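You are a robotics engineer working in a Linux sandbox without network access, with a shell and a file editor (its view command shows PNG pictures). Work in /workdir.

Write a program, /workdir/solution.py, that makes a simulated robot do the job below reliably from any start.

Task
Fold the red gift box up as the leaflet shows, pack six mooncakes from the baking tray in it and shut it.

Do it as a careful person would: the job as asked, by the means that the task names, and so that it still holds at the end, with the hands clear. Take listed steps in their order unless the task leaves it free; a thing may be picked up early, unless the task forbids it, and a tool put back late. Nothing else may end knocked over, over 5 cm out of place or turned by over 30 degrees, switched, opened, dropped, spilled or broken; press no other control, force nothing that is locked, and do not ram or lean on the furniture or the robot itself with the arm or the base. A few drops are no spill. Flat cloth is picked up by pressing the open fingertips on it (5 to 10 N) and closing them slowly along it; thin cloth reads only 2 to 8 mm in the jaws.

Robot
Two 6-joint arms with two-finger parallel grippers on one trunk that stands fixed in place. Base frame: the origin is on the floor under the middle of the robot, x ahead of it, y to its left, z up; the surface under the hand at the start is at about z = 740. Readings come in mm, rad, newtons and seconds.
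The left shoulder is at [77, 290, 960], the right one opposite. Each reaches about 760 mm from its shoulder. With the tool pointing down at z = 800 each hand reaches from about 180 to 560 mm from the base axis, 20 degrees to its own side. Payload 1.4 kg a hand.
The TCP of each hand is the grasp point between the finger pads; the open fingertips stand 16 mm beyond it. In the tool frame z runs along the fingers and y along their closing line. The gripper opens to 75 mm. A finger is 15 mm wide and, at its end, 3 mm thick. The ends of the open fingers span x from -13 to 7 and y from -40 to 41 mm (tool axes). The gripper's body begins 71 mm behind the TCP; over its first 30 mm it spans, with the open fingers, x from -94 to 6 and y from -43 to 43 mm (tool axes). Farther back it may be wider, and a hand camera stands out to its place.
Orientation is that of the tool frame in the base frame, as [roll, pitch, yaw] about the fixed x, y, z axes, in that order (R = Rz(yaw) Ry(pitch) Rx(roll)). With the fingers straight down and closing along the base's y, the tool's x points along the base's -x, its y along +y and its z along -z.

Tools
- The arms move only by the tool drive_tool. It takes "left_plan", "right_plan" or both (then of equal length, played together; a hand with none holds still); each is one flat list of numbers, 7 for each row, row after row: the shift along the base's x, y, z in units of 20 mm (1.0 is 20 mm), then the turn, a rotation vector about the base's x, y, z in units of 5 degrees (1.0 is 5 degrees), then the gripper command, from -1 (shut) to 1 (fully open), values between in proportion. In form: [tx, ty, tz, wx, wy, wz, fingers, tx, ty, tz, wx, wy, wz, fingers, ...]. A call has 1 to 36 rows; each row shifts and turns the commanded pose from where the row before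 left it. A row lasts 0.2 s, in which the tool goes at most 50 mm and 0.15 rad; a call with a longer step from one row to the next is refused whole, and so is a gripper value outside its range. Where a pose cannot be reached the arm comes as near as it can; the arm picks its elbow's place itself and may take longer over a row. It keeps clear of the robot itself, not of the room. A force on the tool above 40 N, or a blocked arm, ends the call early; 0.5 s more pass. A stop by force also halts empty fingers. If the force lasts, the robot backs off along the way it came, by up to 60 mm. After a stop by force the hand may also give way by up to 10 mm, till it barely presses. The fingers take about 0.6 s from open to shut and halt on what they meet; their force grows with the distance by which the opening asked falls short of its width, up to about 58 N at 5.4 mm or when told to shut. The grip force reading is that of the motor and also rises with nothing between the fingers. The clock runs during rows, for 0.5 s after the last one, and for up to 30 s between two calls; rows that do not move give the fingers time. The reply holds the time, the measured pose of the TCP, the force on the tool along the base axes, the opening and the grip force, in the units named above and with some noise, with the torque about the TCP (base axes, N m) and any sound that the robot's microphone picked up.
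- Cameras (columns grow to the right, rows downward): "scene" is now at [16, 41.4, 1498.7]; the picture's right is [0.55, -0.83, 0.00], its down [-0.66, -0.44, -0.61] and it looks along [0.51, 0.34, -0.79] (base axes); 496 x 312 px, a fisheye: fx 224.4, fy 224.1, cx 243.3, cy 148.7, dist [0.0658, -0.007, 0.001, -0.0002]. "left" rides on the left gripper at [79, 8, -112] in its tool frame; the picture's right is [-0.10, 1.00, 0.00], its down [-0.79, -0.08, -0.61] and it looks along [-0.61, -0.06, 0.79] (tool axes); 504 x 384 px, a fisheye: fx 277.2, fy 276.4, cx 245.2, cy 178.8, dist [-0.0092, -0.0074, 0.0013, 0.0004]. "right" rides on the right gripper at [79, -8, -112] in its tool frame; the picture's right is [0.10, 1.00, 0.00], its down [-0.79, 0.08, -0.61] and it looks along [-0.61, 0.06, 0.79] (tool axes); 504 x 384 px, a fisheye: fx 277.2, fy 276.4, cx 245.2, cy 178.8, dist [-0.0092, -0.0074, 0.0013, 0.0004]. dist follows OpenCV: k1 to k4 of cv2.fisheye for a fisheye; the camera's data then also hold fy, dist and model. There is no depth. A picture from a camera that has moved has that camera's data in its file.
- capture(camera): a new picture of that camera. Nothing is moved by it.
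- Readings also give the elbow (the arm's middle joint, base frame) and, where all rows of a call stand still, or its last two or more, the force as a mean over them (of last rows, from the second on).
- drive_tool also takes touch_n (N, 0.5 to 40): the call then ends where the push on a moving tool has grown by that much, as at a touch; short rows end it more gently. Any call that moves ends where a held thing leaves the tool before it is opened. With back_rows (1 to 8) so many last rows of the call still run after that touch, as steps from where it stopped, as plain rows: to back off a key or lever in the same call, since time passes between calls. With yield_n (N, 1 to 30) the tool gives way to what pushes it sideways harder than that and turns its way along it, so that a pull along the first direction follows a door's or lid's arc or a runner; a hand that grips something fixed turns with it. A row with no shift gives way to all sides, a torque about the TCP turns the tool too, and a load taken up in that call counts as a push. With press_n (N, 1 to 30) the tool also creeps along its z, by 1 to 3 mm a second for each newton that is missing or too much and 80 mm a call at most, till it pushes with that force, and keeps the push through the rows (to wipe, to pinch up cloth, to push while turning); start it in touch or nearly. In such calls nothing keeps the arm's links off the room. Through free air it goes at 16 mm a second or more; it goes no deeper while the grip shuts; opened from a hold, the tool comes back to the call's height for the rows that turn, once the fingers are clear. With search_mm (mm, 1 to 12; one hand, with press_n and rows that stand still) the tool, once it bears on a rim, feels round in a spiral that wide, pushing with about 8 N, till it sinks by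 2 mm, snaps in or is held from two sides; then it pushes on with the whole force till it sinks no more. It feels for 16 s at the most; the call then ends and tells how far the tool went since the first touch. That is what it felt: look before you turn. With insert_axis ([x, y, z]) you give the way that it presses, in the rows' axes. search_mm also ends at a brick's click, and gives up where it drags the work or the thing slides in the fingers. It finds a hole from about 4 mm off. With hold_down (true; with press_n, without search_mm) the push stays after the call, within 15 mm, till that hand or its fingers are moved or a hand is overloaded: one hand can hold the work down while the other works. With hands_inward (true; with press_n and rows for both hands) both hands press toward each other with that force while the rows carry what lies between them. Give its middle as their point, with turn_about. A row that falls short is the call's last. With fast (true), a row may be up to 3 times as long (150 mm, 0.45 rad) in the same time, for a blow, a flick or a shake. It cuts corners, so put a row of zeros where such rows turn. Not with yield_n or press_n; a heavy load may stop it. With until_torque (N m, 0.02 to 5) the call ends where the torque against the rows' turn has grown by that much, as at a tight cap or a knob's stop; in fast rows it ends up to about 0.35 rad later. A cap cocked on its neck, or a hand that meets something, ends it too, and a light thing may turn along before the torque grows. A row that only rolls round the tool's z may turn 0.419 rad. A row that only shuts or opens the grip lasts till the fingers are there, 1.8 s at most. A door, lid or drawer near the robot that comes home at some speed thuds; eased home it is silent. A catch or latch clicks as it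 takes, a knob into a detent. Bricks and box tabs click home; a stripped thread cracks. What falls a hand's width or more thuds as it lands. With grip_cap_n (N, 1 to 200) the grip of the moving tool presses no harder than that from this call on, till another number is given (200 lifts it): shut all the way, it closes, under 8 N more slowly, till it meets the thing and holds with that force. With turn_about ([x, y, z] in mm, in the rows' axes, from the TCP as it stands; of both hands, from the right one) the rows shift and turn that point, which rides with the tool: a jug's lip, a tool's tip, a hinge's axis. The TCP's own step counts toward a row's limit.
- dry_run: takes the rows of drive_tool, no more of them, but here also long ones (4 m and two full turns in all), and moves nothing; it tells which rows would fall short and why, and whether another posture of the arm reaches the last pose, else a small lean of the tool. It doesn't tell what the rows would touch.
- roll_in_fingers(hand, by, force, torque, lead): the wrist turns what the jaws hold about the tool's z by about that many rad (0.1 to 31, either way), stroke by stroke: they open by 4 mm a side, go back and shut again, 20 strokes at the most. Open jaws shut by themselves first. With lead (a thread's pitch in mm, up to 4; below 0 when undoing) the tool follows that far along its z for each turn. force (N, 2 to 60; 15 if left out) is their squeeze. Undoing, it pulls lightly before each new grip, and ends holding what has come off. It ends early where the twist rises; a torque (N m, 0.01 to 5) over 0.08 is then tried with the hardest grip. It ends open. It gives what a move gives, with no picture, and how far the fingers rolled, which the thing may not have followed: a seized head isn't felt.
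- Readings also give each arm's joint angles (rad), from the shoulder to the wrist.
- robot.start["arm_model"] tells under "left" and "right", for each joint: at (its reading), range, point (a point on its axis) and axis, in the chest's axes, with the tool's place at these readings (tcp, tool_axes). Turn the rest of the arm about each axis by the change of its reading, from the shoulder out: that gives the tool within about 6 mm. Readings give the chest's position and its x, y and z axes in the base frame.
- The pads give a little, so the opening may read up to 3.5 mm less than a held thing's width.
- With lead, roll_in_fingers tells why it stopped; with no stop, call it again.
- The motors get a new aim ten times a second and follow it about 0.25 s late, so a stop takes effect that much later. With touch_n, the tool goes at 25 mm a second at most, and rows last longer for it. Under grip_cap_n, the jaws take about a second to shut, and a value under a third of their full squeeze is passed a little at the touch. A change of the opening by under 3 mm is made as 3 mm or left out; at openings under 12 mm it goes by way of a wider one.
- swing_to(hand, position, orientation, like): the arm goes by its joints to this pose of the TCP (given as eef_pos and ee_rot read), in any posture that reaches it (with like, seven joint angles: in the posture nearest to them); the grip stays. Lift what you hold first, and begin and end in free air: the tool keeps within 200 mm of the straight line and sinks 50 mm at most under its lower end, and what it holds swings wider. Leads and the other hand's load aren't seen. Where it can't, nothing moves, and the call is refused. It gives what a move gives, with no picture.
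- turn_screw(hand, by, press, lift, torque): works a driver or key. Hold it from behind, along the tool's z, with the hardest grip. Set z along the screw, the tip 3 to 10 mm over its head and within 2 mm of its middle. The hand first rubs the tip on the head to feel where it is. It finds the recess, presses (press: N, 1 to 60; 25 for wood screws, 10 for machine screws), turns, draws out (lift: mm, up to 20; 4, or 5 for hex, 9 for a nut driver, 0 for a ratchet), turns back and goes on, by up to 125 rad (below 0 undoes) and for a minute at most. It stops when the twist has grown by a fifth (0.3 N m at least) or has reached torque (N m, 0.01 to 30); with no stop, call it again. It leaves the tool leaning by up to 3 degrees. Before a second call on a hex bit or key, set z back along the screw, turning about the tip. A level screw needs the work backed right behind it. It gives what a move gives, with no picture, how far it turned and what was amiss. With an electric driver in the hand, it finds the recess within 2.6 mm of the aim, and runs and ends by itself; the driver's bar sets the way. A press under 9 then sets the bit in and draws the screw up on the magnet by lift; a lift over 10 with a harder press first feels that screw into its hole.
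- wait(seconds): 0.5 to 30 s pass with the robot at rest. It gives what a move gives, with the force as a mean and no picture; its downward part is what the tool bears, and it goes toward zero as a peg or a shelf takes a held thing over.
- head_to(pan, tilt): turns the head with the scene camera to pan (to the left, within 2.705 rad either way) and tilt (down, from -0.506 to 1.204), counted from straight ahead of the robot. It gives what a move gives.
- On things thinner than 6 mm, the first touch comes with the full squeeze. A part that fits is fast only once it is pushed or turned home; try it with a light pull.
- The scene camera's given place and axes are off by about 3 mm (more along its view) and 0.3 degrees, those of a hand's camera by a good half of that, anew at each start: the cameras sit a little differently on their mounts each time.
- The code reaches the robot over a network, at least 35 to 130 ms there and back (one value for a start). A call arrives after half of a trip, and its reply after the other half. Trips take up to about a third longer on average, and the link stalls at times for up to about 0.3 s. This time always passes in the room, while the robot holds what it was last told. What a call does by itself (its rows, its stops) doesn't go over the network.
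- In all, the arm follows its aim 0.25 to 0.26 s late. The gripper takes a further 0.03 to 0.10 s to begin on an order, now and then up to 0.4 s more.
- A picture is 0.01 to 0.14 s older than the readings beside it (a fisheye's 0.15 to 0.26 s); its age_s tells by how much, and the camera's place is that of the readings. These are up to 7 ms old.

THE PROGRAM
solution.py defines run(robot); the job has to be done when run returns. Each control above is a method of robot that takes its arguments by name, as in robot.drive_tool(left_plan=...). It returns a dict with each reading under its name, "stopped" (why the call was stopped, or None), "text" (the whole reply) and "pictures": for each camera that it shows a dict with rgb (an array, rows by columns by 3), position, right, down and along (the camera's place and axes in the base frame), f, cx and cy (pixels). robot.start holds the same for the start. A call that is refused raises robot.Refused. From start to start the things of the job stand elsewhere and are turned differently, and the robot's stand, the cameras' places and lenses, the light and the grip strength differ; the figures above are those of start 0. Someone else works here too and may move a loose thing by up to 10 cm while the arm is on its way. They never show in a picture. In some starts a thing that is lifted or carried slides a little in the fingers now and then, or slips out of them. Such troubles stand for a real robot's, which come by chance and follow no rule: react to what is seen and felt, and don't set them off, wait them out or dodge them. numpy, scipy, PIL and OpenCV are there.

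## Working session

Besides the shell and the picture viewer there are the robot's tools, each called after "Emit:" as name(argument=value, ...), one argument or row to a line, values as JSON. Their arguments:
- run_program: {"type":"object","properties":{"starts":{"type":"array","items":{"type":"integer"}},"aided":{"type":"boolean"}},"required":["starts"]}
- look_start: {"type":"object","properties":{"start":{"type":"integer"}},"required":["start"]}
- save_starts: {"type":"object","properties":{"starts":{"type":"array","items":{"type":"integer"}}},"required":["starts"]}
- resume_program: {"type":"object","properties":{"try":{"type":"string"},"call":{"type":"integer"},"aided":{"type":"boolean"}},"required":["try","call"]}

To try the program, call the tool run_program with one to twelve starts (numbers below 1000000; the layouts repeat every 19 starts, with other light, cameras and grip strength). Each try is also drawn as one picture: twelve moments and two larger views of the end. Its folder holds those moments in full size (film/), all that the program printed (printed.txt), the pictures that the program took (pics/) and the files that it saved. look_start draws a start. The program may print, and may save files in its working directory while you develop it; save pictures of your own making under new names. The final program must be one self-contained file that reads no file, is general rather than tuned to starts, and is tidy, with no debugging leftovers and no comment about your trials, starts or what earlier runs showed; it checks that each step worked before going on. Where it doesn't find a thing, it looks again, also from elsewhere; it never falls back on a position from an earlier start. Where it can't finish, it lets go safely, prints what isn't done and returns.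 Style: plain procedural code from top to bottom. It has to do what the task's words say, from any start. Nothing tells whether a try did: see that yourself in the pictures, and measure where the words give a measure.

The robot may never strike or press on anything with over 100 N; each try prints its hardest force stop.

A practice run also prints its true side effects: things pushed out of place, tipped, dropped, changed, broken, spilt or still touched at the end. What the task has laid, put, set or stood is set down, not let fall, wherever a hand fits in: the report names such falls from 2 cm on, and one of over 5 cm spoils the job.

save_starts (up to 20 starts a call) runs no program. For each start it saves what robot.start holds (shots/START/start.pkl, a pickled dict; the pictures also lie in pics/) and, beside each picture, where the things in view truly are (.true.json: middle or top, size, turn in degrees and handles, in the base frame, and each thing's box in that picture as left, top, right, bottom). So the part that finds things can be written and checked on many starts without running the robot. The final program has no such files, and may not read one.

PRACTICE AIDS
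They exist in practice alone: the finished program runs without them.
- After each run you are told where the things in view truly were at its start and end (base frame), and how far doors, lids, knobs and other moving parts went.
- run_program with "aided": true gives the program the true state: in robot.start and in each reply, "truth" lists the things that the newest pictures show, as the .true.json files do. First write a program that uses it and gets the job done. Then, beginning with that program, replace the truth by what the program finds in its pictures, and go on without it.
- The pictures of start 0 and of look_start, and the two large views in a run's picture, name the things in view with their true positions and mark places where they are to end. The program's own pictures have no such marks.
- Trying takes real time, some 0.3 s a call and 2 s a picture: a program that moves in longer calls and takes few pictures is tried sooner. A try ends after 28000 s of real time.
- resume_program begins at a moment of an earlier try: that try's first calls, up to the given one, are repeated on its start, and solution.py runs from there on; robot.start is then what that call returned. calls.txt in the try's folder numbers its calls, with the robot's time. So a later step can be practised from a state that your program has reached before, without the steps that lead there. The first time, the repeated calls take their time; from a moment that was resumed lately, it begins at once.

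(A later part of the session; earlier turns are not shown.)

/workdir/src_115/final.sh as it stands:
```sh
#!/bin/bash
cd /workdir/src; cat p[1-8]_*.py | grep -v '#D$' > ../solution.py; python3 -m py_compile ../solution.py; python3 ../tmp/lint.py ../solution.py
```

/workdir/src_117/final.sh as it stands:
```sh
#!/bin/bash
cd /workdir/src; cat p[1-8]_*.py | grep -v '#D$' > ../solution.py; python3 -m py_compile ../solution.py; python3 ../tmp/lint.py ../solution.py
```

```bash
cd /workdir/src; ./final.sh; cat p1_base.py p2_belief.py | grep -v '#D$'
```

```text
unused: []
unused local keep_still {'hand'}
S: ['aim', 'arm', 'blocks', 'cakes', 'clicks', 'cov', 'finished', 'gap', 'gaze', 'goal', 'guesses', 'holding', 'mean', 'now', 'packed', 'refusals', 'robot', 'sense', 'setbacks', 'table', 'things', 'tries', 'unseen', 'view', 'worked']
2575 lines; longest 160
"""Fold the red gift box, pack six mooncakes from the tray in it and shut it.

Lengths are in mm.  The box frame has its origin on the table under the middle of the box's
floor, u (x) toward the lid, v (y) to the left and z up.  Poses are 4 x 4 matrices.
"""
import re
from collections import Counter
from contextlib import suppress
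from functools import partial, reduce
from itertools import repeat
from types import SimpleNamespace

import cv2
import numpy as np
from scipy.ndimage import gaussian_filter, map_coordinates
from scipy.spatial.distance import cdist
from scipy.spatial.transform import Rotation

HANDS = ("left", "right")
TABLE = 740.0
X, Y, Z = np.eye(3)
CUBE = np.array([(x, y, z) for x in (-1, 1) for y in (-1, 1) for z in (-1, 1)])


class Failed(Exception):
    """A step did not work out and cannot be repaired."""


class Interrupted(Exception):
    """A stroke cannot go on as planned, but may be tried anew."""


# ---------------------------------------------------------------- geometry

def unit(v):
    v = np.asarray(v, float)
    return v / (np.linalg.norm(v, axis=-1, keepdims=True) + 1e-12)


def turn(axis, degrees):
    """Rotation matrix about a unit axis."""
    x, y, z = axis
    k = np.array([[0, -z, y], [z, 0, -x], [-y, x, 0]])
    a = np.radians(degrees)
    return np.eye(3) + np.sin(a) * k + (1 - np.cos(a)) * k @ k


def from_rotvec(w):
    """Rotation matrix of a rotation vector given in degrees."""
    return turn(unit(w), np.linalg.norm(w))


def to_rotvec(rot):
    """Rotation vector of a matrix, in degrees."""
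    s = np.array([rot[2, 1] - rot[1, 2], rot[0, 2] - rot[2, 0], rot[1, 0] - rot[0, 1]]) / 2
    c = (np.trace(rot) - 1) / 2
    if c < -0.9:
        return Rotation.from_matrix(rot).as_rotvec(degrees=True)
    return unit(s) * np.degrees(np.arctan2(np.linalg.norm(s), c))


def pose(rot=np.eye(3), place=(0, 0, 0)):
    t = np.eye(4)
    t[:3, :3], t[:3, 3] = rot, place
    return t


def inverse(t):
    return pose(t[:3, :3].T, -t[:3, :3].T @ t[:3, 3])


def carry(t, points):
    return np.asarray(points, float) @ t[:3, :3].T + t[:3, 3]


def about(point, axis, degrees):
    """The motion that turns about the line through a point."""
    rot = turn(axis, degrees)
    return pose(rot, point - rot @ point)


def shifted(t, by):
    return pose(t[:3, :3], t[:3, 3] + by)


def nudged(t, step):
    """Shift a pose by step[:3] and turn it about its own origin by step[3:]."""
    return pose(from_rotvec(step[3:]) @ t[:3, :3], t[:3, 3] + step[:3])


def difference(a, b):
    """The step that nudges pose b into pose a."""
    return np.r_[a[:3, 3] - b[:3, 3], to_rotvec(a[:3, :3] @ b[:3, :3].T)]


# ---------------------------------------------------------------- the arms

JOINTS = [0, 1, 3, 4, 5, 6]
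TIP = 16.0
DOWN = np.diag([-1.0, 1.0, -1.0])
SHOULDER, UPPER_ARM, FOREARM, CRANK, WRIST, HAND, HAND_SIDE = 20.0, 264.0, 245.0, 60.0, 74.0, 166.3, 44.0


def arm_from(hand, model, chest):
    """An arm with all its joints at zero: a point and the axis of each joint, and the tool's pose."""
    s = 1 if hand == "left" else -1
    base = np.array([*model["point"][0][:2], model["point"][1][2]]) + chest
    links = [0 * X, SHOULDER * X, UPPER_ARM * Z, FOREARM * Z - CRANK * X, WRIST * Z, 0 * X]
    points = base + np.cumsum(links, 0)
    return SimpleNamespace(side=s, base=base, range=np.degrees(model["range"])[JOINTS], points=points,
                           axes=np.array([-s * Z, Y, Y, Y, -s * X, Y]),
                           tool=pose(turn(X, 90 * s), points[5] + (HAND_SIDE, -s * HAND, 0)))


def chain(arm, q):
    """Tool pose, and a point and the axis of each joint, at joint angles q (degrees)."""
    rot, shift = np.eye(3), np.zeros(3)
    points, axes = np.empty((6, 3)), np.empty((6, 3))
    for i in range(6):
        points[i], axes[i] = rot @ arm.points[i] + shift, rot @ arm.axes[i]
        rot = rot @ turn(arm.axes[i], q[i])
        shift = points[i] - rot @ arm.points[i]
    return pose(rot, shift) @ arm.tool, points, axes


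def joints_for(arm, tool):
    """Joint angles for a tool pose or an array of them.  They may lie outside the joints' ranges."""
    x, z = tool[..., :3, 0], tool[..., :3, 2]
    wrist = tool[..., :3, 3] - HAND * z - HAND_SIDE * x - arm.base
    out = unit(wrist * (1, 1, 0))
    pitch = np.arctan2((z * out).sum(-1), z[..., 2]) % (2 * np.pi)
    swing = np.arccos(np.clip(-arm.side * (z * np.cross(Z, out)).sum(-1), -1, 1))
    up = np.cos(pitch)[..., None] * out - np.sin(pitch)[..., None] * Z
    roll = np.arctan2(-arm.side * (np.cross(up, x) * z).sum(-1), (up * x).sum(-1))
    ahead, high = (wrist * out).sum(-1) - SHOULDER - WRIST * np.sin(pitch), wrist[..., 2] - WRIST * np.cos(pitch)
    fore = np.hypot(FOREARM, CRANK)
    c = (ahead ** 2 + high ** 2 - UPPER_ARM ** 2 - fore ** 2) / (2 * UPPER_ARM * fore)
    bend = np.arccos(np.clip(c, -1, 1)) - np.maximum(c - 1, 0)
    shoulder = np.arctan2(ahead, high) - np.arctan2(fore * np.sin(bend), UPPER_ARM + fore * np.cos(bend))
    elbow = bend + np.arctan2(CRANK, FOREARM)
    pan = -arm.side * np.arctan2(out[..., 1], out[..., 0])
    return np.degrees(np.stack([pan, shoulder, elbow, pitch - shoulder - elbow, swing, roll], -1))


def slack(arm, q, stretched=25):
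    """By how many degrees the joints stay off their stops, and the elbow off a stretched arm."""
    low = np.maximum(arm.range[:, 0], (-180, -180, stretched, -180, 10, -180))
    high = np.minimum(arm.range[:, 1], (180, 180, 180, 180, 170, 180))
    return np.minimum(q - low, high - q).min(-1)


def weight_on_joints(tool, points, axes):
    """Rough torque of the arm's own weight about each joint, N m."""
    centres = [(points[1] + points[2]) / 2, (points[2] + points[3]) / 2, points[4], (points[5] + tool[:3, 3]) / 2]
    torque = np.zeros(6)
    for centre, mass, last in zip(centres, (1.4, 1.0, 0.8, 0.8), (2, 3, 4, 6)):
        arm = centre - points[:last]
        torque[:last] -= 9.81e-3 * mass * (axes[:last, 0] * arm[:, 1] - axes[:last, 1] * arm[:, 0])
    return torque


# What an arm's readings hide: joint offsets, sag, play, an offset of the tool, an offset of the
# whole arm, the seat of the camera, and a remainder that changes from pose to pose.
OFFSET, SAG, PLAY, TOOL, STAND, SEAT, REST = (slice(6 * i, 6 * i + 6) for i in range(7))
ARM_SPREAD = np.r_[1.2, 1, 1.5, 2, 1.2, 2,  0, 0.06, 0.12, 0.5, 0.5, 0.5,  [0.08] * 6,  3, 3, 4, 0.3, 0.3, 0.8,
                   3, 3, 3, 0.3, 0.5, 0.3,  1.5, 1.5, 1.5, 0.2, 0.2, 0.2,  0.7, 0.7, 0.5, 0.12, 0.12, 0.12]
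ARM_USUAL = np.zeros(42)
ARM_USUAL[SAG] = 0, 0.06, 0.05, 0.5, 0.6, 0.6


def true_tool(arm, q, read, sense, hidden):
    """Where the tool really is when it reads so, its joints having last turned in this sense."""
    tool, points, axes = chain(arm, q)
    bent = chain(arm, q + hidden[OFFSET] + hidden[SAG] * weight_on_joints(tool, points, axes) + hidden[PLAY] * sense)[0]
    real = nudged(read, difference(bent, tool)) @ nudged(np.eye(4), hidden[TOOL])
    middle = np.array([350, 130, TABLE])
    real = shifted(nudged(np.eye(4), hidden[STAND]) @ shifted(real, -middle), middle)
    return nudged(real, hidden[REST])


def gripper_parts(gap):
    """Convex pieces of the gripper in the tool frame: two fingers in two pieces each, body, wrist, camera."""
    def slab(x0, x1, y0, y1, z):
        return [(x, y, z) for x in (x0, x1) for y in (y0, y1)]
    parts = []
    for s in (1, -1):
        y = s * gap / 2
        knuckle = slab(-28, 6, y, y + s * 7, -13)
        parts.append(slab(-6, 6, y, y + s * 2, TIP) + knuckle)
        parts.append(knuckle + slab(-62, 6, y, y + s * 22, -50) + slab(-94, 6, y, y + s * 23, -70))
    parts.append(slab(-94, 6, -43, 43, -62) + slab(-94, 6, -43, 43, -95))
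    parts.append(slab(-78, -10, -34, 34, -95) + slab(-78, -10, -34, 34, -200))
    parts.append(slab(64, 98, -22, 22, -100) + slab(64, 98, -22, 22, -135) + slab(-15, -10, -6, 6, -130))
    return [np.array(p, float) for p in parts]


# ---------------------------------------------------------------- the box

CARD = 3.0


def both_ways(half):
    return half + [(u, -v) for u, v in half[::-1]]


def blank_panels():
    """Each panel of the flat blank: its parent, a point and the axis of its crease, its outline."""
    panels = {
        "floor": (None, (0, 0), Y, both_ways([(-76.5, 101.5), (76.5, 101.5)])),
        "front": ("floor", (-76.5, 0), Y, both_ways([(-125.5, 103), (-76.5, 103)])),
        "top": ("front", (-125.5, 0), Y, both_ways([(-132.4, 99), (-125.5, 99)])),
        "inner": ("top", (-132.4, 0), Y, both_ways([(-179, 38.5), (-182, 39.5), (-182, 71), (-179, 73), (-179, 96.3), (-132.4, 99)])),
        "back": ("floor", (76.5, 0), -Y, both_ways([(76.5, 102), (125.7, 102)])),
        "lid": ("back", (125.7, 0), -Y, both_ways([(125.7, 97), (270, 97)])),
        "flap": ("lid", (270, 0), -Y, both_ways([(270, 91.8), (311, 81)])),
    }
    for name, s in (("left", 1), ("right", -1)):
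        sided = {
            "side": ("floor", (0, 101.5), s * X, [(-73.3, 101.5), (-73.3, 151.2), (73.3, 151.2), (73.3, 101.5)]),
            "front ear": (name + " side", (-73.3, 127), Y, [(-73.3, 105), (-132.3, 105), (-132.3, 139.5), (-110, 149.2), (-73.3, 149.2)]),
            "back ear": (name + " side", (73.3, 127), -Y, [(73.3, 105), (73.3, 149.2), (108, 149.2), (130.4, 139.5), (130.4, 105)]),
            "wing": ("lid", (198, 97), s * X, [(132.5, 97), (133.5, 102), (139.4, 110.7), (147.5, 120.2), (162, 130.4),
                                               (178.7, 138.6), (247.4, 138.6), (263.5, 97)]),
        }
        for part, (parent, (u, v), axis, outline) in sided.items():
            panels[f"{name} {part}"] = (parent, (u, s * v), axis, [(a, s * b) for a, b in outline][::s])
    return {name: SimpleNamespace(parent=parent, pivot=np.array([*pivot, CARD / 2]), axis=axis, outline=np.array(outline, float))
            for name, (parent, pivot, axis, outline) in panels.items()}


PANELS = blank_panels()
CREASES = list(PANELS)[1:]


def with_children(crease):
    return [crease] + [name for child, p in PANELS.items() if p.parent == crease for name in with_children(child)]


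def panel_poses(angles):
    """For each panel, the motion from the flat blank to its place, with creases bent by these angles."""
    poses = {"floor": np.eye(4)}
    for name in CREASES:
        p = PANELS[name]
        poses[name] = poses[p.parent] @ about(p.pivot, p.axis, angles.get(name, 0.0))
    return poses


# ---------------------------------------------------------------- what the program knows

# One Gaussian belief holds the box's pose, its creases, the seat of the head's camera and what
# each arm's readings hide.  Every picture refines it.
BOX, BENDS, HEAD = slice(0, 6), slice(6, 20), slice(20, 26)
ARMS = {"left": slice(26, 68), "right": slice(68, 110)}
SHAPE = ["x", "y", "z", "roll", "pitch", "yaw", *CREASES]
S = SimpleNamespace()
FLEX = 0.09


def begin(robot):
    S.robot, S.now = robot, robot.start
    S.arm = {h: arm_from(h, robot.start["arm_model"][h], np.array(robot.start["chest position"])) for h in HANDS}
    S.aim = {h: read_pose(h) for h in HANDS}
    S.gap = {h: S.now[h + "_finger_gap"] for h in HANDS}
    S.sense = {h: np.zeros(6) for h in HANDS}
    S.goal = {h: None for h in HANDS}
    S.blocks, S.things, S.cakes, S.packed, S.clicks, S.setbacks, S.refusals = {}, {}, {}, [], 0, 0, 0
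    S.unseen, S.finished, S.tries, S.guesses, S.gaze = {}, set(), Counter(), [], None
    S.holding, S.worked, S.table = set(), set(), np.empty((0, 2))
    S.mean = np.r_[350, 150, TABLE, np.zeros(23), ARM_USUAL, ARM_USUAL]
    S.cov = np.diag(np.r_[100, 100, 0.05, 0.01, 0.01, 45, [0.3] * 14, 2.5, 2.5, 4, 0.3, 0.3, 0.3, ARM_SPREAD, ARM_SPREAD] ** 2)


def read_pose(hand):
    return pose(Rotation.from_euler("xyz", S.now[hand + "_ee_rot"]).as_matrix(), S.now[hand + "_eef_pos"])


def read_joints(hand):
    return joints_for(S.arm[hand], read_pose(hand))


def tool_pose(hand):
    """The true pose of the tool.  Under load the links flex by a share of what the joints give."""
    arm, q = S.arm[hand], read_joints(hand)
    strain = joints_for(arm, S.aim[hand]) - q
    strain -= np.clip(strain, -1, 1)
    flexed = nudged(read_pose(hand), difference(chain(arm, q - FLEX * strain)[0], chain(arm, q)[0]))
    return true_tool(arm, q, flexed, S.sense[hand], S.mean[ARMS[hand]])


def box_pose(values=None):
    x, y, z, roll, pitch, yaw = S.mean[BOX] if values is None else values
    return pose(turn(Z, yaw) @ from_rotvec([roll, pitch, 0]), (x, y, z))


def bends():
    return dict(zip(CREASES, S.mean[BENDS]))


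def box_place():
    """The box's x, y and yaw."""
    return S.mean[[0, 1, 5]]


def expect(changes, spread):
    """Replace some entries of the belief by fresh guesses."""
    for name, value in changes.items():
        index = SHAPE.index(name)
        S.cov[index, :] = S.cov[:, index] = 0
        S.mean[index], S.cov[index, index] = value, (spread / 2 if name == "yaw" else spread) ** 2


def shape_with(changes):
    """The box's pose and creases as believed, but for these changes."""
    return np.array([changes.get(name, value) for name, value in zip(SHAPE, S.mean)])


DOUBLE_WALL = {"top": 90, "inner": 89, "left front ear": 90, "right front ear": 90}


def locked(name):
    """Whether a crease is held fast inside the double wall."""
    return S.clicks >= 2 and name in DOUBLE_WALL


def doubt(name, by):
    """Grow less sure of one entry of the belief, up to a limit."""
    index = SHAPE.index(name)
    if locked(name):
        expect({name: DOUBLE_WALL[name]}, 1)
    else:
        S.cov[index, index] += np.clip(64 - S.cov[index, index], 0, by ** 2)


def box_may_have_moved(by):
    for name, spread in (("x", by), ("y", by), ("yaw", by / 2.5)):
        doubt(name, spread)


def ask(control, **options):
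    """Call one of the robot's controls, and listen for the clicks of the box's tabs."""
    try:
        reply = getattr(S.robot, control)(**options)
    except S.robot.Refused as refusal:
        raise Interrupted(f"the robot refuses: {refusal}")
    S.clicks += str(reply.get("heard")).count("click")
    return reply


def act(control, **options):
    """Make the robot move or wait, and note its readings.  The remainder of an arm's error fades as the arm moves."""
    before = {h: read_joints(h) for h in HANDS}
    S.now = ask(control, **options)
    for h in HANDS:
        moved = read_joints(h) - before[h]
        S.sense[h] = np.clip(S.sense[h] + moved / 0.3, -1, 1)
        keep = np.exp(-np.linalg.norm(moved) / 40)
        rest = np.arange(110)[ARMS[h]][REST]
        S.mean[rest] *= keep
        S.cov[rest, :] *= keep
        S.cov[:, rest] *= keep
        S.cov[rest, rest] += (1 - keep ** 2) * ARM_SPREAD[REST] ** 2


def learn(error, spread):
    """Update the belief by one measurement: error() tells how far the belief is off it."""
    mean, now = S.mean, error()
    slope = np.zeros(len(mean))
    for i, step in enumerate(0.05 * np.eye(len(mean))):
        S.mean = mean + step
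        slope[i] = (error() - now) / 0.05
    gain = S.cov @ slope / (slope @ S.cov @ slope + spread ** 2)
    S.mean, S.cov = mean - gain * now, S.cov - np.outer(gain, slope @ S.cov)


def fingertips(hand):
    """The true corners of both fingers' ends."""
    half = S.now[hand + "_finger_gap"] / 2
    return carry(tool_pose(hand), [(x, s * y, TIP) for x in (-6, 6) for s in (1, -1) for y in (half, half + 2)])


def tip_in_box(hand):
    """Where the middle between the fingers' ends is, in the box frame."""
    return carry(inverse(box_pose()) @ tool_pose(hand), TIP * Z)


def rests_on(hand, level):
    """Learn from a hand whose lowest fingertip bears on something this high above the table."""
    learn(lambda: fingertips(hand)[:, 2].min() - TABLE - level, 0.8)
```

```bash
cd /workdir/src; cat p4_vision.py | grep -v '#D$'
```

```text
# ---------------------------------------------------------------- seeing

def project(view, points):
    """Pixels of base-frame points in a fisheye picture."""
    q = (np.asarray(points, float) - view.pose[:3, 3]) @ view.pose[:3, :3]
    r = np.hypot(q[..., 0], q[..., 1]) + 1e-9
    a = np.arctan2(r, q[..., 2])
    d = a * np.polyval([*view.dist[::-1], 1], np.minimum(a, 1.6) ** 2) / r
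    return view.centre + view.focal * q[..., :2] * d[..., None]


def camera_pose(view, mean):
    """Where the camera truly stood, under these values of the belief."""
    if view.name == "scene":
        return view.given @ nudged(np.eye(4), mean[HEAD])
    hidden = mean[ARMS[view.name]]
    tool = true_tool(S.arm[view.name], view.q, view.read, view.sense, hidden)
    return tool @ inverse(view.read) @ view.given @ nudged(np.eye(4), hidden[SEAT])


def fill_hull(mask, view, corners):
    """Mark in a mask what a convex body covers."""
    t = np.linspace(0, 1, 5)[:, None, None, None]
    points = (corners[:, None] * t + corners[None] * (1 - t)).reshape(-1, 3)
    points = points[unit(points - view.pose[:3, 3]) @ view.pose[:3, 2] > 0.1]
    if len(points) > 3:
        cv2.fillConvexPoly(mask, cv2.convexHull(project(view, points).round().astype(np.int32)), 1)


def robot_mask(view):
    """The pixels that the robot itself may cover, and the lens's black corners."""
    mask = np.zeros(view.rgb.shape[:2], np.uint8)
    for hand in HANDS:
        tool, parts = tool_pose(hand), gripper_parts(S.now[hand + "_finger_gap"])
        for part in parts[:-1] if hand == view.name else parts:
            fill_hull(mask, view, carry(tool, part))
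        if hand != view.name:
            links = arm_spheres(hand, tool[None], 0)[0, len(HAND_RADII):]
            for a, b in zip(links, links[1:]):
                fill_hull(mask, view, np.vstack([a + 34 * CUBE, b + 34 * CUBE]))
    if view.name == "scene":
        for y in range(-350, 400, 100):
            fill_hull(mask, view, CUBE * (90, 50, 14) + (89, y, 848))
    black = (cv2.blur(view.rgb.max(2), (3, 3)) < 10).astype(np.uint8)
    return cv2.dilate(mask | black, np.ones((5, 5) if view.name == "scene" else (9, 9), np.uint8)) > 0


def take_picture(name):
    """A picture with its camera's pose and the robot's mask."""
    reply = ask("capture", camera=name)
    shot = reply["pictures"][name]
    axes = Rotation.from_matrix(np.transpose([shot["right"], shot["down"], shot["along"]])).as_matrix()
    view = SimpleNamespace(name=name, rgb=np.asarray(shot["rgb"]), given=pose(axes, shot["position"]), dist=shot["dist"],
                           focal=np.array([shot["f"], shot["fy"]]), centre=np.array([shot["cx"], shot["cy"]]))
    if name != "scene":
        view.q, view.read, view.sense = read_joints(name), read_pose(name), S.sense[name].copy()
    view.pose = camera_pose(view, S.mean)
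    view.hidden = robot_mask(view)
    return with_colours(view)


def with_colours(view):
    """Add maps of the red card and of its cut edges, which show as thin tan lines."""
    view.smooth = gaussian_filter(view.rgb.astype(np.float32), (0.6, 0.6, 0))
    r, g, b = np.moveaxis(view.smooth, 2, 0)
    view.red = (r - g > 0.38 * r) & (r - g > 12) & (g - b < 0.5 * (r - g))
    view.warm = r - b > 0.25 * r + 2
    tan = np.clip(gaussian_filter(60 + 500 * (g - b) / (r + 20), 0.8), 0, 255)
    near_card = cv2.dilate(view.red.view(np.uint8), np.ones((9, 9), np.uint8))
    view.lines = (tan - cv2.medianBlur(tan.astype(np.uint8), 19)) * near_card
    view.near_line = cv2.dilate(view.lines, np.ones((7, 7), np.uint8)) > LINE
    return view


def edge_samples():
    """Points round each panel of the flat blank: panel, place, outward direction, and whether the card is cut there."""
    samples, outlines = [], [panel.outline.astype(np.float32) for panel in PANELS.values()]
    for index, outline in enumerate(outlines):
        for a, b in zip(outline, np.roll(outline, -1, 0)):
            length, along = np.linalg.norm(b - a), unit(b - a)
            for s in np.linspace(3, length - 3, int(length / 5)) if length > 8 else ():
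                place, out = a + s * along, along[::-1] * (-1, 1)
                samples.append((index, *place, *out, all(cv2.pointPolygonTest(each, tuple(place + out), False) < 0 for each in outlines)))
    samples = np.array(samples)
    return samples[:, 0].astype(int), samples[:, 1:3], samples[:, 3:5], samples[:, 5] > 0


EDGE_PANEL, EDGE_PLACE, EDGE_OUT, EDGE_CUT = edge_samples()
PANEL_LOW, PANEL_HIGH = (np.array([pick(panel.outline, 0) for panel in PANELS.values()]) for pick in (np.min, np.max))
LINE = 11      # the contrast from which a tan line counts


def placed_panels(box, angles):
    """The pose of each panel in the base frame, as one array."""
    return box_pose(box) @ np.array(list(panel_poses(dict(zip(CREASES, angles))).values()))


def box_silhouette(view, panels):
    """The box as it would look: for each pixel (at twice the resolution) whether card covers it."""
    mask = np.zeros(np.multiply(view.rgb.shape[:2], 2), np.uint8)
    t = np.linspace(0, 1, 8, endpoint=False)[None, :, None]
    for place, panel in zip(panels, PANELS.values()):
        rim = (panel.outline[:, None] * (1 - t) + np.roll(panel.outline, -1, 0)[:, None] * t).reshape(-1, 2)
        for z in (0, CARD / 2, CARD):
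            pixels = project(view, carry(place, np.c_[rim, np.full(len(rim), z)]))
            cv2.fillPoly(mask, [np.round(32 * pixels + 8).astype(np.int32)], 1, shift=4)
    return mask


def at_pixels(image, pixels, order=0, outside=0):
    return map_coordinates(image, [pixels[..., 1], pixels[..., 0]], order=order, cval=outside)


def on_panels(places, local):
    """Points given each in its own panel's frame, in the base frame."""
    return np.einsum("nij,nj->ni", places[:, :3, :3], local) + places[:, :3, 3]


def in_sight(view, panels, points):
    """Whether no panel stands between the camera and each point."""
    eye, ends = (np.einsum("kji,...kj->...ki", panels[:, :3, :3], p[..., None, :] - panels[:, :3, 3]) for p in (view.pose[:3, 3], points))
    way = unit(eye - ends)
    far = (CARD / 2 - ends[..., 2]) / (way[..., 2] + 1e-9)
    crossing = ends[..., :2] + far[..., None] * way[..., :2]
    return ~((far > 4) & (crossing > PANEL_LOW - 1).all(-1) & (crossing < PANEL_HIGH + 1).all(-1)).any(1)


def bordered(panels, points):
    """Whether each of these points, one for each edge sample, lies in another panel than the sample's own."""
    local = np.einsum("kji,nkj->nki", panels[:, :3, :3], points[:, None] - panels[:, :3, 3])
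    inside = (np.abs(local[..., 2] - CARD / 2) < CARD) & (local[..., :2] > PANEL_LOW).all(-1) & (local[..., :2] < PANEL_HIGH).all(-1)
    return (inside & (np.arange(len(panels)) != EDGE_PANEL[:, None])).any(1)


def edge_points(view, panels, card=None):
    """The edge samples that show in this view, as the box's outline or as a tan line: panel, place in it, pixel,
    outward normal, and whether it is a line."""
    places, card = panels[EDGE_PANEL], box_silhouette(view, panels) if card is None else card

    def point(flat, z):
        return on_panels(places, np.c_[flat, np.broadcast_to(z, len(flat))])
    middle, outward = point(EDGE_PLACE, CARD / 2), point(EDGE_PLACE + EDGE_OUT, CARD / 2)
    centre, along = (project(view, p) for p in (middle, point(EDGE_PLACE + EDGE_OUT[:, ::-1] * (1, -1), CARD / 2)))
    normal = unit((along - centre)[:, ::-1] * (1, -1))
    normal *= np.sign(((project(view, outward) - centre) * normal).sum(1))[:, None]
    half_width = ((project(view, point(EDGE_PLACE, CARD)) - centre) * normal).sum(1)
    line = EDGE_CUT & (np.abs(half_width) > 0.9) & (((outward - middle) * (view.pose[:3, 3] - middle)).sum(1) > 0)
    z = np.where(line, CARD / 2, np.where(half_width > 0, CARD, 0))
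    pixels = project(view, point(EDGE_PLACE, z))
    clear, outline = np.linalg.norm(along - centre, axis=1) > 0.08, True
    for s, covered in ((-1.5, 1), (1.5, 0), (3.5, 0)):
        outline &= at_pixels(card, 2 * (pixels + s * normal) + 0.5, outside=2) == covered
        clear &= at_pixels(view.hidden.view(np.uint8), pixels + s * normal, outside=1) == 0
    shown = line & in_sight(view, panels, middle) & ~bordered(panels, point(EDGE_PLACE + 4.5 * EDGE_OUT, CARD / 2))
    outline &= ~line & (cdist(pixels, pixels[shown]) > np.abs(half_width[shown]) + 5).all(1)
    good = clear & (shown | outline)
    return EDGE_PANEL[good], np.c_[EDGE_PLACE, z][good], pixels[good], normal[good], line[good]


def find_lines(view, pixels, normals, reach):
    """Along each normal, the nearest tan line within reach: offset, and whether found."""
    s = np.arange(-np.ceil(reach.max()) - 4, np.ceil(reach.max()) + 5)
    across = pixels[:, None] + s[None, :, None] * normals[:, None]
    strength = np.mean([at_pixels(view.lines, across + k * normals[:, None, ::-1] * (1, -1), 1) for k in (-2, 0, 2)], 0)
    score = np.where((strength > LINE) & (np.abs(s) <= reach[:, None]), np.sqrt(np.abs(strength)) / (1 + (s / reach[:, None]) ** 2), 0)
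    best = np.clip(score.argmax(1), 4, len(s) - 5)
    window = strength[np.arange(len(best))[:, None], best[:, None] + np.arange(-4, 5)]
    weights = np.maximum(window - 0.5 * window.max(1, keepdims=True), 0) + 1e-6
    return s[best] + weights @ np.arange(-4, 5) / weights.sum(1), score.max(1) > 0


def find_edges(view, pixels, normals, reach):
    """Along each normal, the nearest place within reach where red card ends: offset, and whether found."""
    s = np.arange(-np.ceil(reach.max()) - 3, np.ceil(reach.max()) + 3.1, 0.5)
    line = pixels[:, None] + s[None, :, None] * normals[:, None]
    r, g, b = (at_pixels(view.smooth[..., i], line, 1, np.nan) for i in range(3))
    red, hidden = r - g, at_pixels(view.hidden.view(np.uint8), line, outside=1) > 0
    share = red / (r + 8)
    ends = (share[:, :-10] > 0.36) & (g - b < 0.5 * red)[:, :-10] & (red[:, 10:] < 0.45 * red[:, :-10]) & (share[:, 10:] < 0.27)
    ends &= ~hidden[:, 10:] & ~hidden[:, :-10] & (np.abs(s[5:-5]) <= reach[:, None])
    score = np.where(ends, np.nan_to_num(red[:, 4:-6] - red[:, 6:-4]) / (1 + (s[5:-5] / reach[:, None]) ** 2), 0)
    best = score.argmax(1)
    window = red[np.arange(len(best))[:, None], best[:, None] + np.arange(11)]
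    inside = (window - window[:, -1:]) / (window[:, :1] - window[:, -1:] + 1e-6)
    offset = s[best] - 0.25 + 0.5 * np.clip(inside, -0.2, 1.2).sum(1)
    return np.nan_to_num(offset), (score.max(1) > 0) & np.isfinite(offset)


def fit_box(view):
    """Fit camera pose, box pose and creases to the box's outline in a picture, starting from the belief."""
    view.pose = start = camera_pose(view, S.mean)
    link = np.zeros((26, 110))
    link[6:, :20] = np.eye(20)
    for i in np.arange(110)[HEAD if view.name == "scene" else ARMS[view.name]]:
        link[:6, i] = difference(camera_pose(view, S.mean + 0.1 * np.eye(110)[i]), start) / 0.1
    prior = link @ S.cov @ link.T + 1e-6 * np.eye(26)
    firm, spread, y = np.linalg.inv(prior), prior, np.zeros(26)

    def place(y):
        view.pose = nudged(start, y[:6])
        return placed_panels(S.mean[BOX] + y[6:12], S.mean[BENDS] + y[12:])
    for shrink in (1, 0.7, 0.5, 0.35, 0.2, 0.1, 0, 0):
        panel, local, pixels, normals, line = edge_points(view, place(y))
        if len(panel) < 12:
            view.pose = start
            return None
        jac = np.empty((len(panel), 26))
        for i in range(26):
            moved = project(view, on_panels(place(y + 0.05 * np.eye(26)[i])[panel], local))
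            jac[:, i] = ((moved - pixels) * normals).sum(1) / 0.05
        unsure = np.sqrt(np.einsum("ni,ij,nj->n", jac, spread + shrink ** 2 * prior, jac))
        reach = np.clip(2.5 * unsure, 2.5, 40)
        offset, found = np.where(line, find_lines(view, pixels, normals, reach), find_edges(view, pixels, normals, reach))
        step = np.zeros(26)
        for scale in (1, 0.5, 0.25, 0.15):
            weight = found / (1 + ((offset - jac @ step) / np.maximum(scale * reach, 0.5)) ** 2) ** 2
            information = (jac.T * weight) @ jac
            spread = np.linalg.inv(firm + information)
            step = spread @ (jac.T @ (weight * offset) - firm @ y)
        y = y + step
    place(y)
    agree = (found > 0) & (np.abs(offset - jac @ step) < 1.2 + 0.6 * line)
    return SimpleNamespace(y=y, gain=S.cov @ link.T @ firm, shrink=prior - spread, agree=agree, panel=panel,
                           pixels=pixels, line=line, surprise=y @ firm @ y)


def accept(fit):
    S.mean = S.mean + fit.gain @ fit.y
    S.cov = S.cov - fit.gain @ fit.shrink @ fit.gain.T
    S.cov = (S.cov + S.cov.T) / 2


def finger_rims(gap):
    """Points on the outline of both fingers as their own camera sees it (tool frame), and the way along it."""
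    rims = []
    for s in (1, -1):
        corners = np.array([(6, 22, -50), (6, 7, -13), (6, 1.7, TIP), (6, 0, TIP), (-6, 0, TIP), (-28, 0, -13)])
        corners = (corners + (0, gap / 2, 0)) * (1, s, 1)
        for i, count in ((0, 6), (1, 12), (4, 12)):
            a, b = corners[i], corners[i + 1]
            rims += [(a + t * (b - a), s * unit(b - a)) for t in np.linspace(0.15, 0.85, count)]
    return np.array(rims)[:, 0], np.array(rims)[:, 1]


def fit_fingers(view):
    """Learn how the camera sits on its hand from the fingers' outline against the red card."""
    index = np.arange(110)[ARMS[view.name]][SEAT]
    points, along = finger_rims(S.now[view.name + "_finger_gap"])
    prior, y, mount = S.cov[np.ix_(index, index)], np.zeros(6), inverse(view.read) @ view.given

    def pixels(y, points):
        lens = SimpleNamespace(**{**vars(view), "pose": mount @ nudged(np.eye(4), S.mean[index] + y)})
        return project(lens, points)
    bare = SimpleNamespace(smooth=view.smooth, hidden=np.zeros_like(view.hidden))
    for reach in (9, 5, 2.5):
        here = pixels(y, points)
        inward = unit((pixels(y, points + along) - here)[:, ::-1] * (1, -1))
        offset, found = find_edges(bare, here, inward, np.full(len(here), reach))
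        jac = np.transpose([((pixels(y + 0.05 * e, points) - here) * inward).sum(1) / 0.05 for e in np.eye(6)])
        weight = found / (1 + (2 * offset / reach) ** 2) ** 2
        spread = np.linalg.inv(np.linalg.inv(prior) + (jac.T * weight) @ jac)
        y = y + spread @ (jac.T @ (weight * offset) - np.linalg.solve(prior, y))
    if found.sum() > 15:
        accept(SimpleNamespace(y=y, gain=S.cov[:, index] @ np.linalg.inv(prior), shrink=prior - spread))


def search_box(view):
    """Roughly where on the table the box is, with its creases as believed, by the red area it covers."""
    small = view.red[::2, ::2].astype(np.float32) - 0.5
    small[view.hidden[::2, ::2]] = 0
    points = []
    for place, panel in zip(panel_poses(bends()).values(), PANELS.values()):
        low, high = panel.outline.min(0), panel.outline.max(0)
        grid = np.mgrid[low[0] + 4:high[0]:16, low[1] + 4:high[1]:16].reshape(2, -1).T
        grid = grid[[cv2.pointPolygonTest(panel.outline.astype(np.float32), tuple(p), False) > 0 for p in grid]]
        points.append(carry(place, np.c_[grid, np.zeros(len(grid))]))
    points = np.vstack(points)
    best = (-np.inf, None)
    places = np.mgrid[150:640:12, -150:480:12].reshape(2, -1).T
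    for yaw in range(-60, 110, 5):
        cloud = points @ turn(Z, yaw).T + TABLE * Z
        score = at_pixels(small, project(view, cloud[None] + np.c_[places, 0 * places[:, 0]][:, None]) / 2).sum(1)
        best = max(best, (score.max(), (*places[score.argmax()], yaw)))
    return dict(zip(("x", "y", "yaw"), best[1]))


def misfit(view, shape):
    """How much tells against the box having this pose and these creases, in square mm: card where there is none,
    red where no card is, and tan lines that are missing."""
    panels = placed_panels(shape[BOX], shape[BENDS])
    card = box_silhouette(view, panels)
    *_, pixels, _, line = edge_points(view, panels, card)
    card = cv2.blur(25 * card, (5, 5))[::2, ::2]
    wrong = np.count_nonzero(np.where(card == 25, ~view.warm, (card == 0) & view.red) & ~view.hidden)
    lines = np.where(at_pixels(view.near_line.view(np.uint8), pixels[line]), -1, 1).sum()
    return wrong * (np.linalg.norm(view.given[:3, 3] - view.subject) / view.focal[0]) ** 2 + 25 * lines


def suppose(view, belief, changes):
    """What becomes of a belief with these guesses put in and the box fitted anew, and how well it suits the picture."""
    S.mean, S.cov = belief.mean.copy(), belief.cov.copy()
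    expect(changes, 8)
    fit = fit_box(view)
    if fit:
        accept(fit)
    view.pose = camera_pose(view, S.mean)
    return SimpleNamespace(mean=S.mean, cov=S.cov, misfit=misfit(view, S.mean) + (15 * fit.surprise if fit else 0),
                           agreement=fit.agree.mean() if fit else 0, fit=fit)


def sightings(fit, panels):
    """For the edge samples of these panels, whether each was found where the fit has it."""
    return fit.agree[np.isin(fit.panel, [list(PANELS).index(name) for name in panels])]


def rim_points(panels):
    return on_panels(panels[EDGE_PANEL], np.c_[EDGE_PLACE, np.zeros(len(EDGE_PLACE))])


def other_angles(view, fit):
    """For panels whose edges are not where they are believed, the two best changes of a single crease."""
    astray = [name for name in CREASES if 3 * np.count_nonzero(~sightings(fit, [name])) > max(len(sightings(fit, [name])), 8)]
    now, options = bends(), []
    for name in {*astray, *(PANELS[name].parent for name in astray)} & S.worked - {"floor", "top"}:
        shapes = {angle: shape_with({name: angle}) for angle in range(-45 if "ear" in name else 0, 121, 5) if not locked(name)}
        options += sorted((misfit(view, shape) + 2 * abs(angle - now[name]), name, angle) for angle, shape in shapes.items()
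                          if rim_points(placed_panels(shape[BOX], shape[BENDS]))[:, 2].min() > TABLE - 8)[:1]
    return [{name: angle} for _, name, angle in sorted(options) if abs(angle - now[name]) > 2][:2]


def to_be_seen(changes):
    """Note for changed creases how many of their edge samples must yet be seen."""
    hidden = DOUBLE_WALL if bends()["front"] > 78 else ()
    S.unseen.update({name: 8 for name in CREASES if name in changes and PANELS[name].parent not in changes and name not in hidden})


FRONT_SPRUNG = [{"front": 52, "top": top, "inner": inner} for top, inner in ((0, 0), (54, 5), (54, 28), (54, 60))]


def recognise(view):
    """Find the box in a picture and learn from it, though it may have been moved, have sprung open or be in another of
    the guessed states.  Returns the share of its edges that was found."""
    S.view, view.subject, prior = view, S.mean[:3], SimpleNamespace(mean=S.mean, cov=S.cov)
    guesses = S.guesses + FRONT_SPRUNG * int(S.clicks < 2 and ("inner" in S.worked or bends()["top"] > 20))
    best, changes = suppose(view, prior, {}), {}
    for _ in range(5):
        if not best.fit or best.agreement > 0.985:
            break
        S.mean, view.pose = best.mean, camera_pose(view, best.mean)
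        options = [guess for guess in guesses if guess and not guess.keys() & changes.keys()]
        options += [search_box(view)] if view.name == "scene" and best.agreement < 0.8 and "x" not in changes else []
        options += other_angles(view, best.fit) if best.agreement > 0.45 else []
        trials = [(suppose(view, prior, {**changes, **option}), option) for option in options]
        trial, option = min(trials, key=lambda pair: pair[0].misfit, default=(best, {}))
        if trial.misfit > best.misfit - 150:
            break
        best, changes = trial, {**changes, **option}
    S.mean, S.cov = prior.mean, prior.cov
    if best.agreement > 0.65:
        S.mean, S.cov = best.mean, best.cov
        to_be_seen(changes)
        for name in S.unseen:
            found = sightings(best.fit, with_children(name))
            S.unseen[name] -= (2 * found.sum() - len(found)) / (4 if view.name == "scene" else 1)
        S.unseen = {name: min(count, 8) for name, count in S.unseen.items() if count > 0}
    view.pose = camera_pose(view, S.mean)
    return best.agreement if best.fit else 0.8


def look(name):
    view = take_picture(name)
    if name != "scene" and S.now[name + "_finger_gap"] > 70:
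        fit_fingers(view)
    return recognise(view)


CAKES, CAKE_WIDTH, CAKE_HEIGHT = 6, 49.0, 25.0
AROUND = np.array([turn(Z, a)[0] for a in range(0, 360, 15)])


def cake_scores(view, orange, feet):
    """How well the orange pixels show the outline of a cake that stands on each of these points."""
    ring = feet[:, None] + 24 * AROUND
    far = ((ring - view.pose[:3, 3]) * AROUND).sum(-1) > 0
    inner, outer, top = (at_pixels(orange, project(view, feet[:, None] + radius * AROUND + height * Z), 1, np.nan)
                         for radius, height in ((19, CAKE_HEIGHT * far[..., None]), (28, CAKE_HEIGHT * far[..., None]), (12, CAKE_HEIGHT)))
    edge = inner * (1 - outer)
    seen = np.isfinite(edge).sum(1)
    return np.where(seen > 14, np.nansum(edge, 1) / (seen + 1) * np.nan_to_num(top, nan=0.8).mean(1) ** 2, 0)


def find_cakes(view):
    """The points on which mooncakes stand."""
    r, g, b = np.moveaxis(view.smooth, 2, 0)
    hue = (g - b) / (r - b + 1e-3)
    warm = (r - b > 0.4 * r + 4) & (hue > 0.24)
    yellow = cv2.blur((warm & (hue > 0.63)).astype(np.float32), (7, 7)) > 0.5
    orange = np.where(view.hidden, np.nan, warm).astype(np.float32)
    feet = np.mgrid[130:800:5, -450:550:5, TABLE + 3.5:TABLE + 4].reshape(3, -1).T
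    feet = feet[at_pixels(orange * ~yellow, project(view, feet + CAKE_HEIGHT * Z)) == 1]
    scores, cakes = cake_scores(view, orange, feet), []
    while len(feet) and scores.max() > 0.4:
        near = feet[scores.argmax()] + np.mgrid[-7:8, -7:8, 0:1].reshape(3, -1).T
        weights = cake_scores(view, orange, near)
        cakes.append(np.average(near, 0, np.maximum(weights - 0.85 * weights.max(), 0)))
        scores[np.linalg.norm(feet - cakes[-1], axis=1) < 42] = 0
    return cakes


def leaflet_place(across, up):
    """A point of the leaflet, which leans back on its foot, in the frame of that foot."""
    return np.array([across, 0.45 * up - 96, 0.89 * up])


DRAWINGS = [(w, h) for w in (-150, -50, 50, 150) for h in (142, 230)] + [(-102, 48), (102, 48)]
INKED = [leaflet_place(w + a, h + b) for w, h in DRAWINGS for a, b in ((-20, -6), (20, 6), (0, 14), (0, -14))]
PLAIN = ([leaflet_place(w, h) for w in range(-200, 201, 50) for h in (98, 186, 280)]
         + [leaflet_place(w, h) for w in range(-200, 201, 100) for h in (120, 165, 210, 255)]
         + [leaflet_place(w, h) for w in (-185, -20, 20, 185) for h in (25, 65)])


def find_leaflet(views):
    """The pose of the leaflet's foot, found by its ten red drawings, or None."""
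    inks = []
    for view in views:
        red = (view.smooth[..., 0] - view.smooth[..., 1]) / (view.smooth[..., 0] + 8)
        box = cv2.dilate(box_silhouette(view, placed_panels(S.mean[BOX], S.mean[BENDS]))[::2, ::2], np.ones((15, 15), np.uint8))
        inks.append(np.where(view.hidden | (box > 0), np.nan, np.clip((red - np.median(red) - 0.08) / 0.1, 0, 1)))

    def best_of(places, yaw):
        score = 0
        for view, ink in zip(views, inks):
            inked, plain = (at_pixels(ink, project(view, points @ turn(Z, yaw).T + places[:, None]), outside=np.nan) for points in (INKED, PLAIN))
            score = score + np.nansum(2 * inked - 1, 1) - np.nansum(plain, 1)
        return score.max(), yaw, tuple(places[score.argmax()])
    anywhere, around = np.mgrid[100:900:14, 300:900:14, TABLE:TABLE + 1].reshape(3, -1).T, np.mgrid[-15:16:3, -15:16:3, 0:1].reshape(3, -1).T
    rough = sorted(best_of(anywhere, yaw) for yaw in range(-120, -15, 6))[-4:]
    score, yaw, place = max(best_of(place + around, yaw + more) for _, yaw, place in rough for more in (-3, -1, 1, 3))
    return pose(turn(Z, yaw), place) if score > 10 else None


def note_leaflet(foot):
    board = foot @ pose(turn(X, -27), leaflet_place(0, 150)) @ pose(place=10 * Y)
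    S.things["leaflet"], S.things["leaflet's foot"] = block(board, (440, 40, 320)), block(foot, (440, 210, 8))


def note_tray(cakes):
    """The tray lies under the two rows of cakes."""
    middle = np.mean(cakes, 0)
    along = np.linalg.svd(np.subtract(cakes, middle))[2][0]
    S.things["tray"] = block(pose(np.column_stack([along, np.cross(Z, along), Z]), middle + 2.5 * Z), (270, 190, 12))


def note_cakes(cakes):
    """Keep the cakes that are not packed, given by name and foot, among the things on the table."""
    S.things = {name: thing for name, thing in S.things.items() if name not in S.cakes}
    S.cakes = dict(cakes)
    S.things.update({name: cake_block(foot, CAKE_WIDTH) for name, foot in S.cakes.items()})
```

```bash
cd /workdir; rm -rf src_118; cp -r src src_118; cp solution.py final_118.py; grep -c -E "log\(|trace\(|#D|truth|pickle|open\(" solution.py; ls tmp/exp.py 2>&1; tail -14 solution.py
```

```text
1
ls: cannot access 'tmp/exp.py': No such file or directory
        S.refusals *= S.setbacks > 0
        S.tries[step.what] += attempt(step.what, step.planner, step.places)


def run(robot):
    begin(robot)
    steps = job_steps()
    try:
        survey()
        work_through(steps)
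        print("The box is folded, packed with six mooncakes and shut.")
    except (Failed, Interrupted) as trouble:
        clear_hands()
        print(f"Stopped: {trouble}.  Not done:", ", ".join(step.what for step in steps[steps.index(first_undone(steps) or steps[-1]):]))
```

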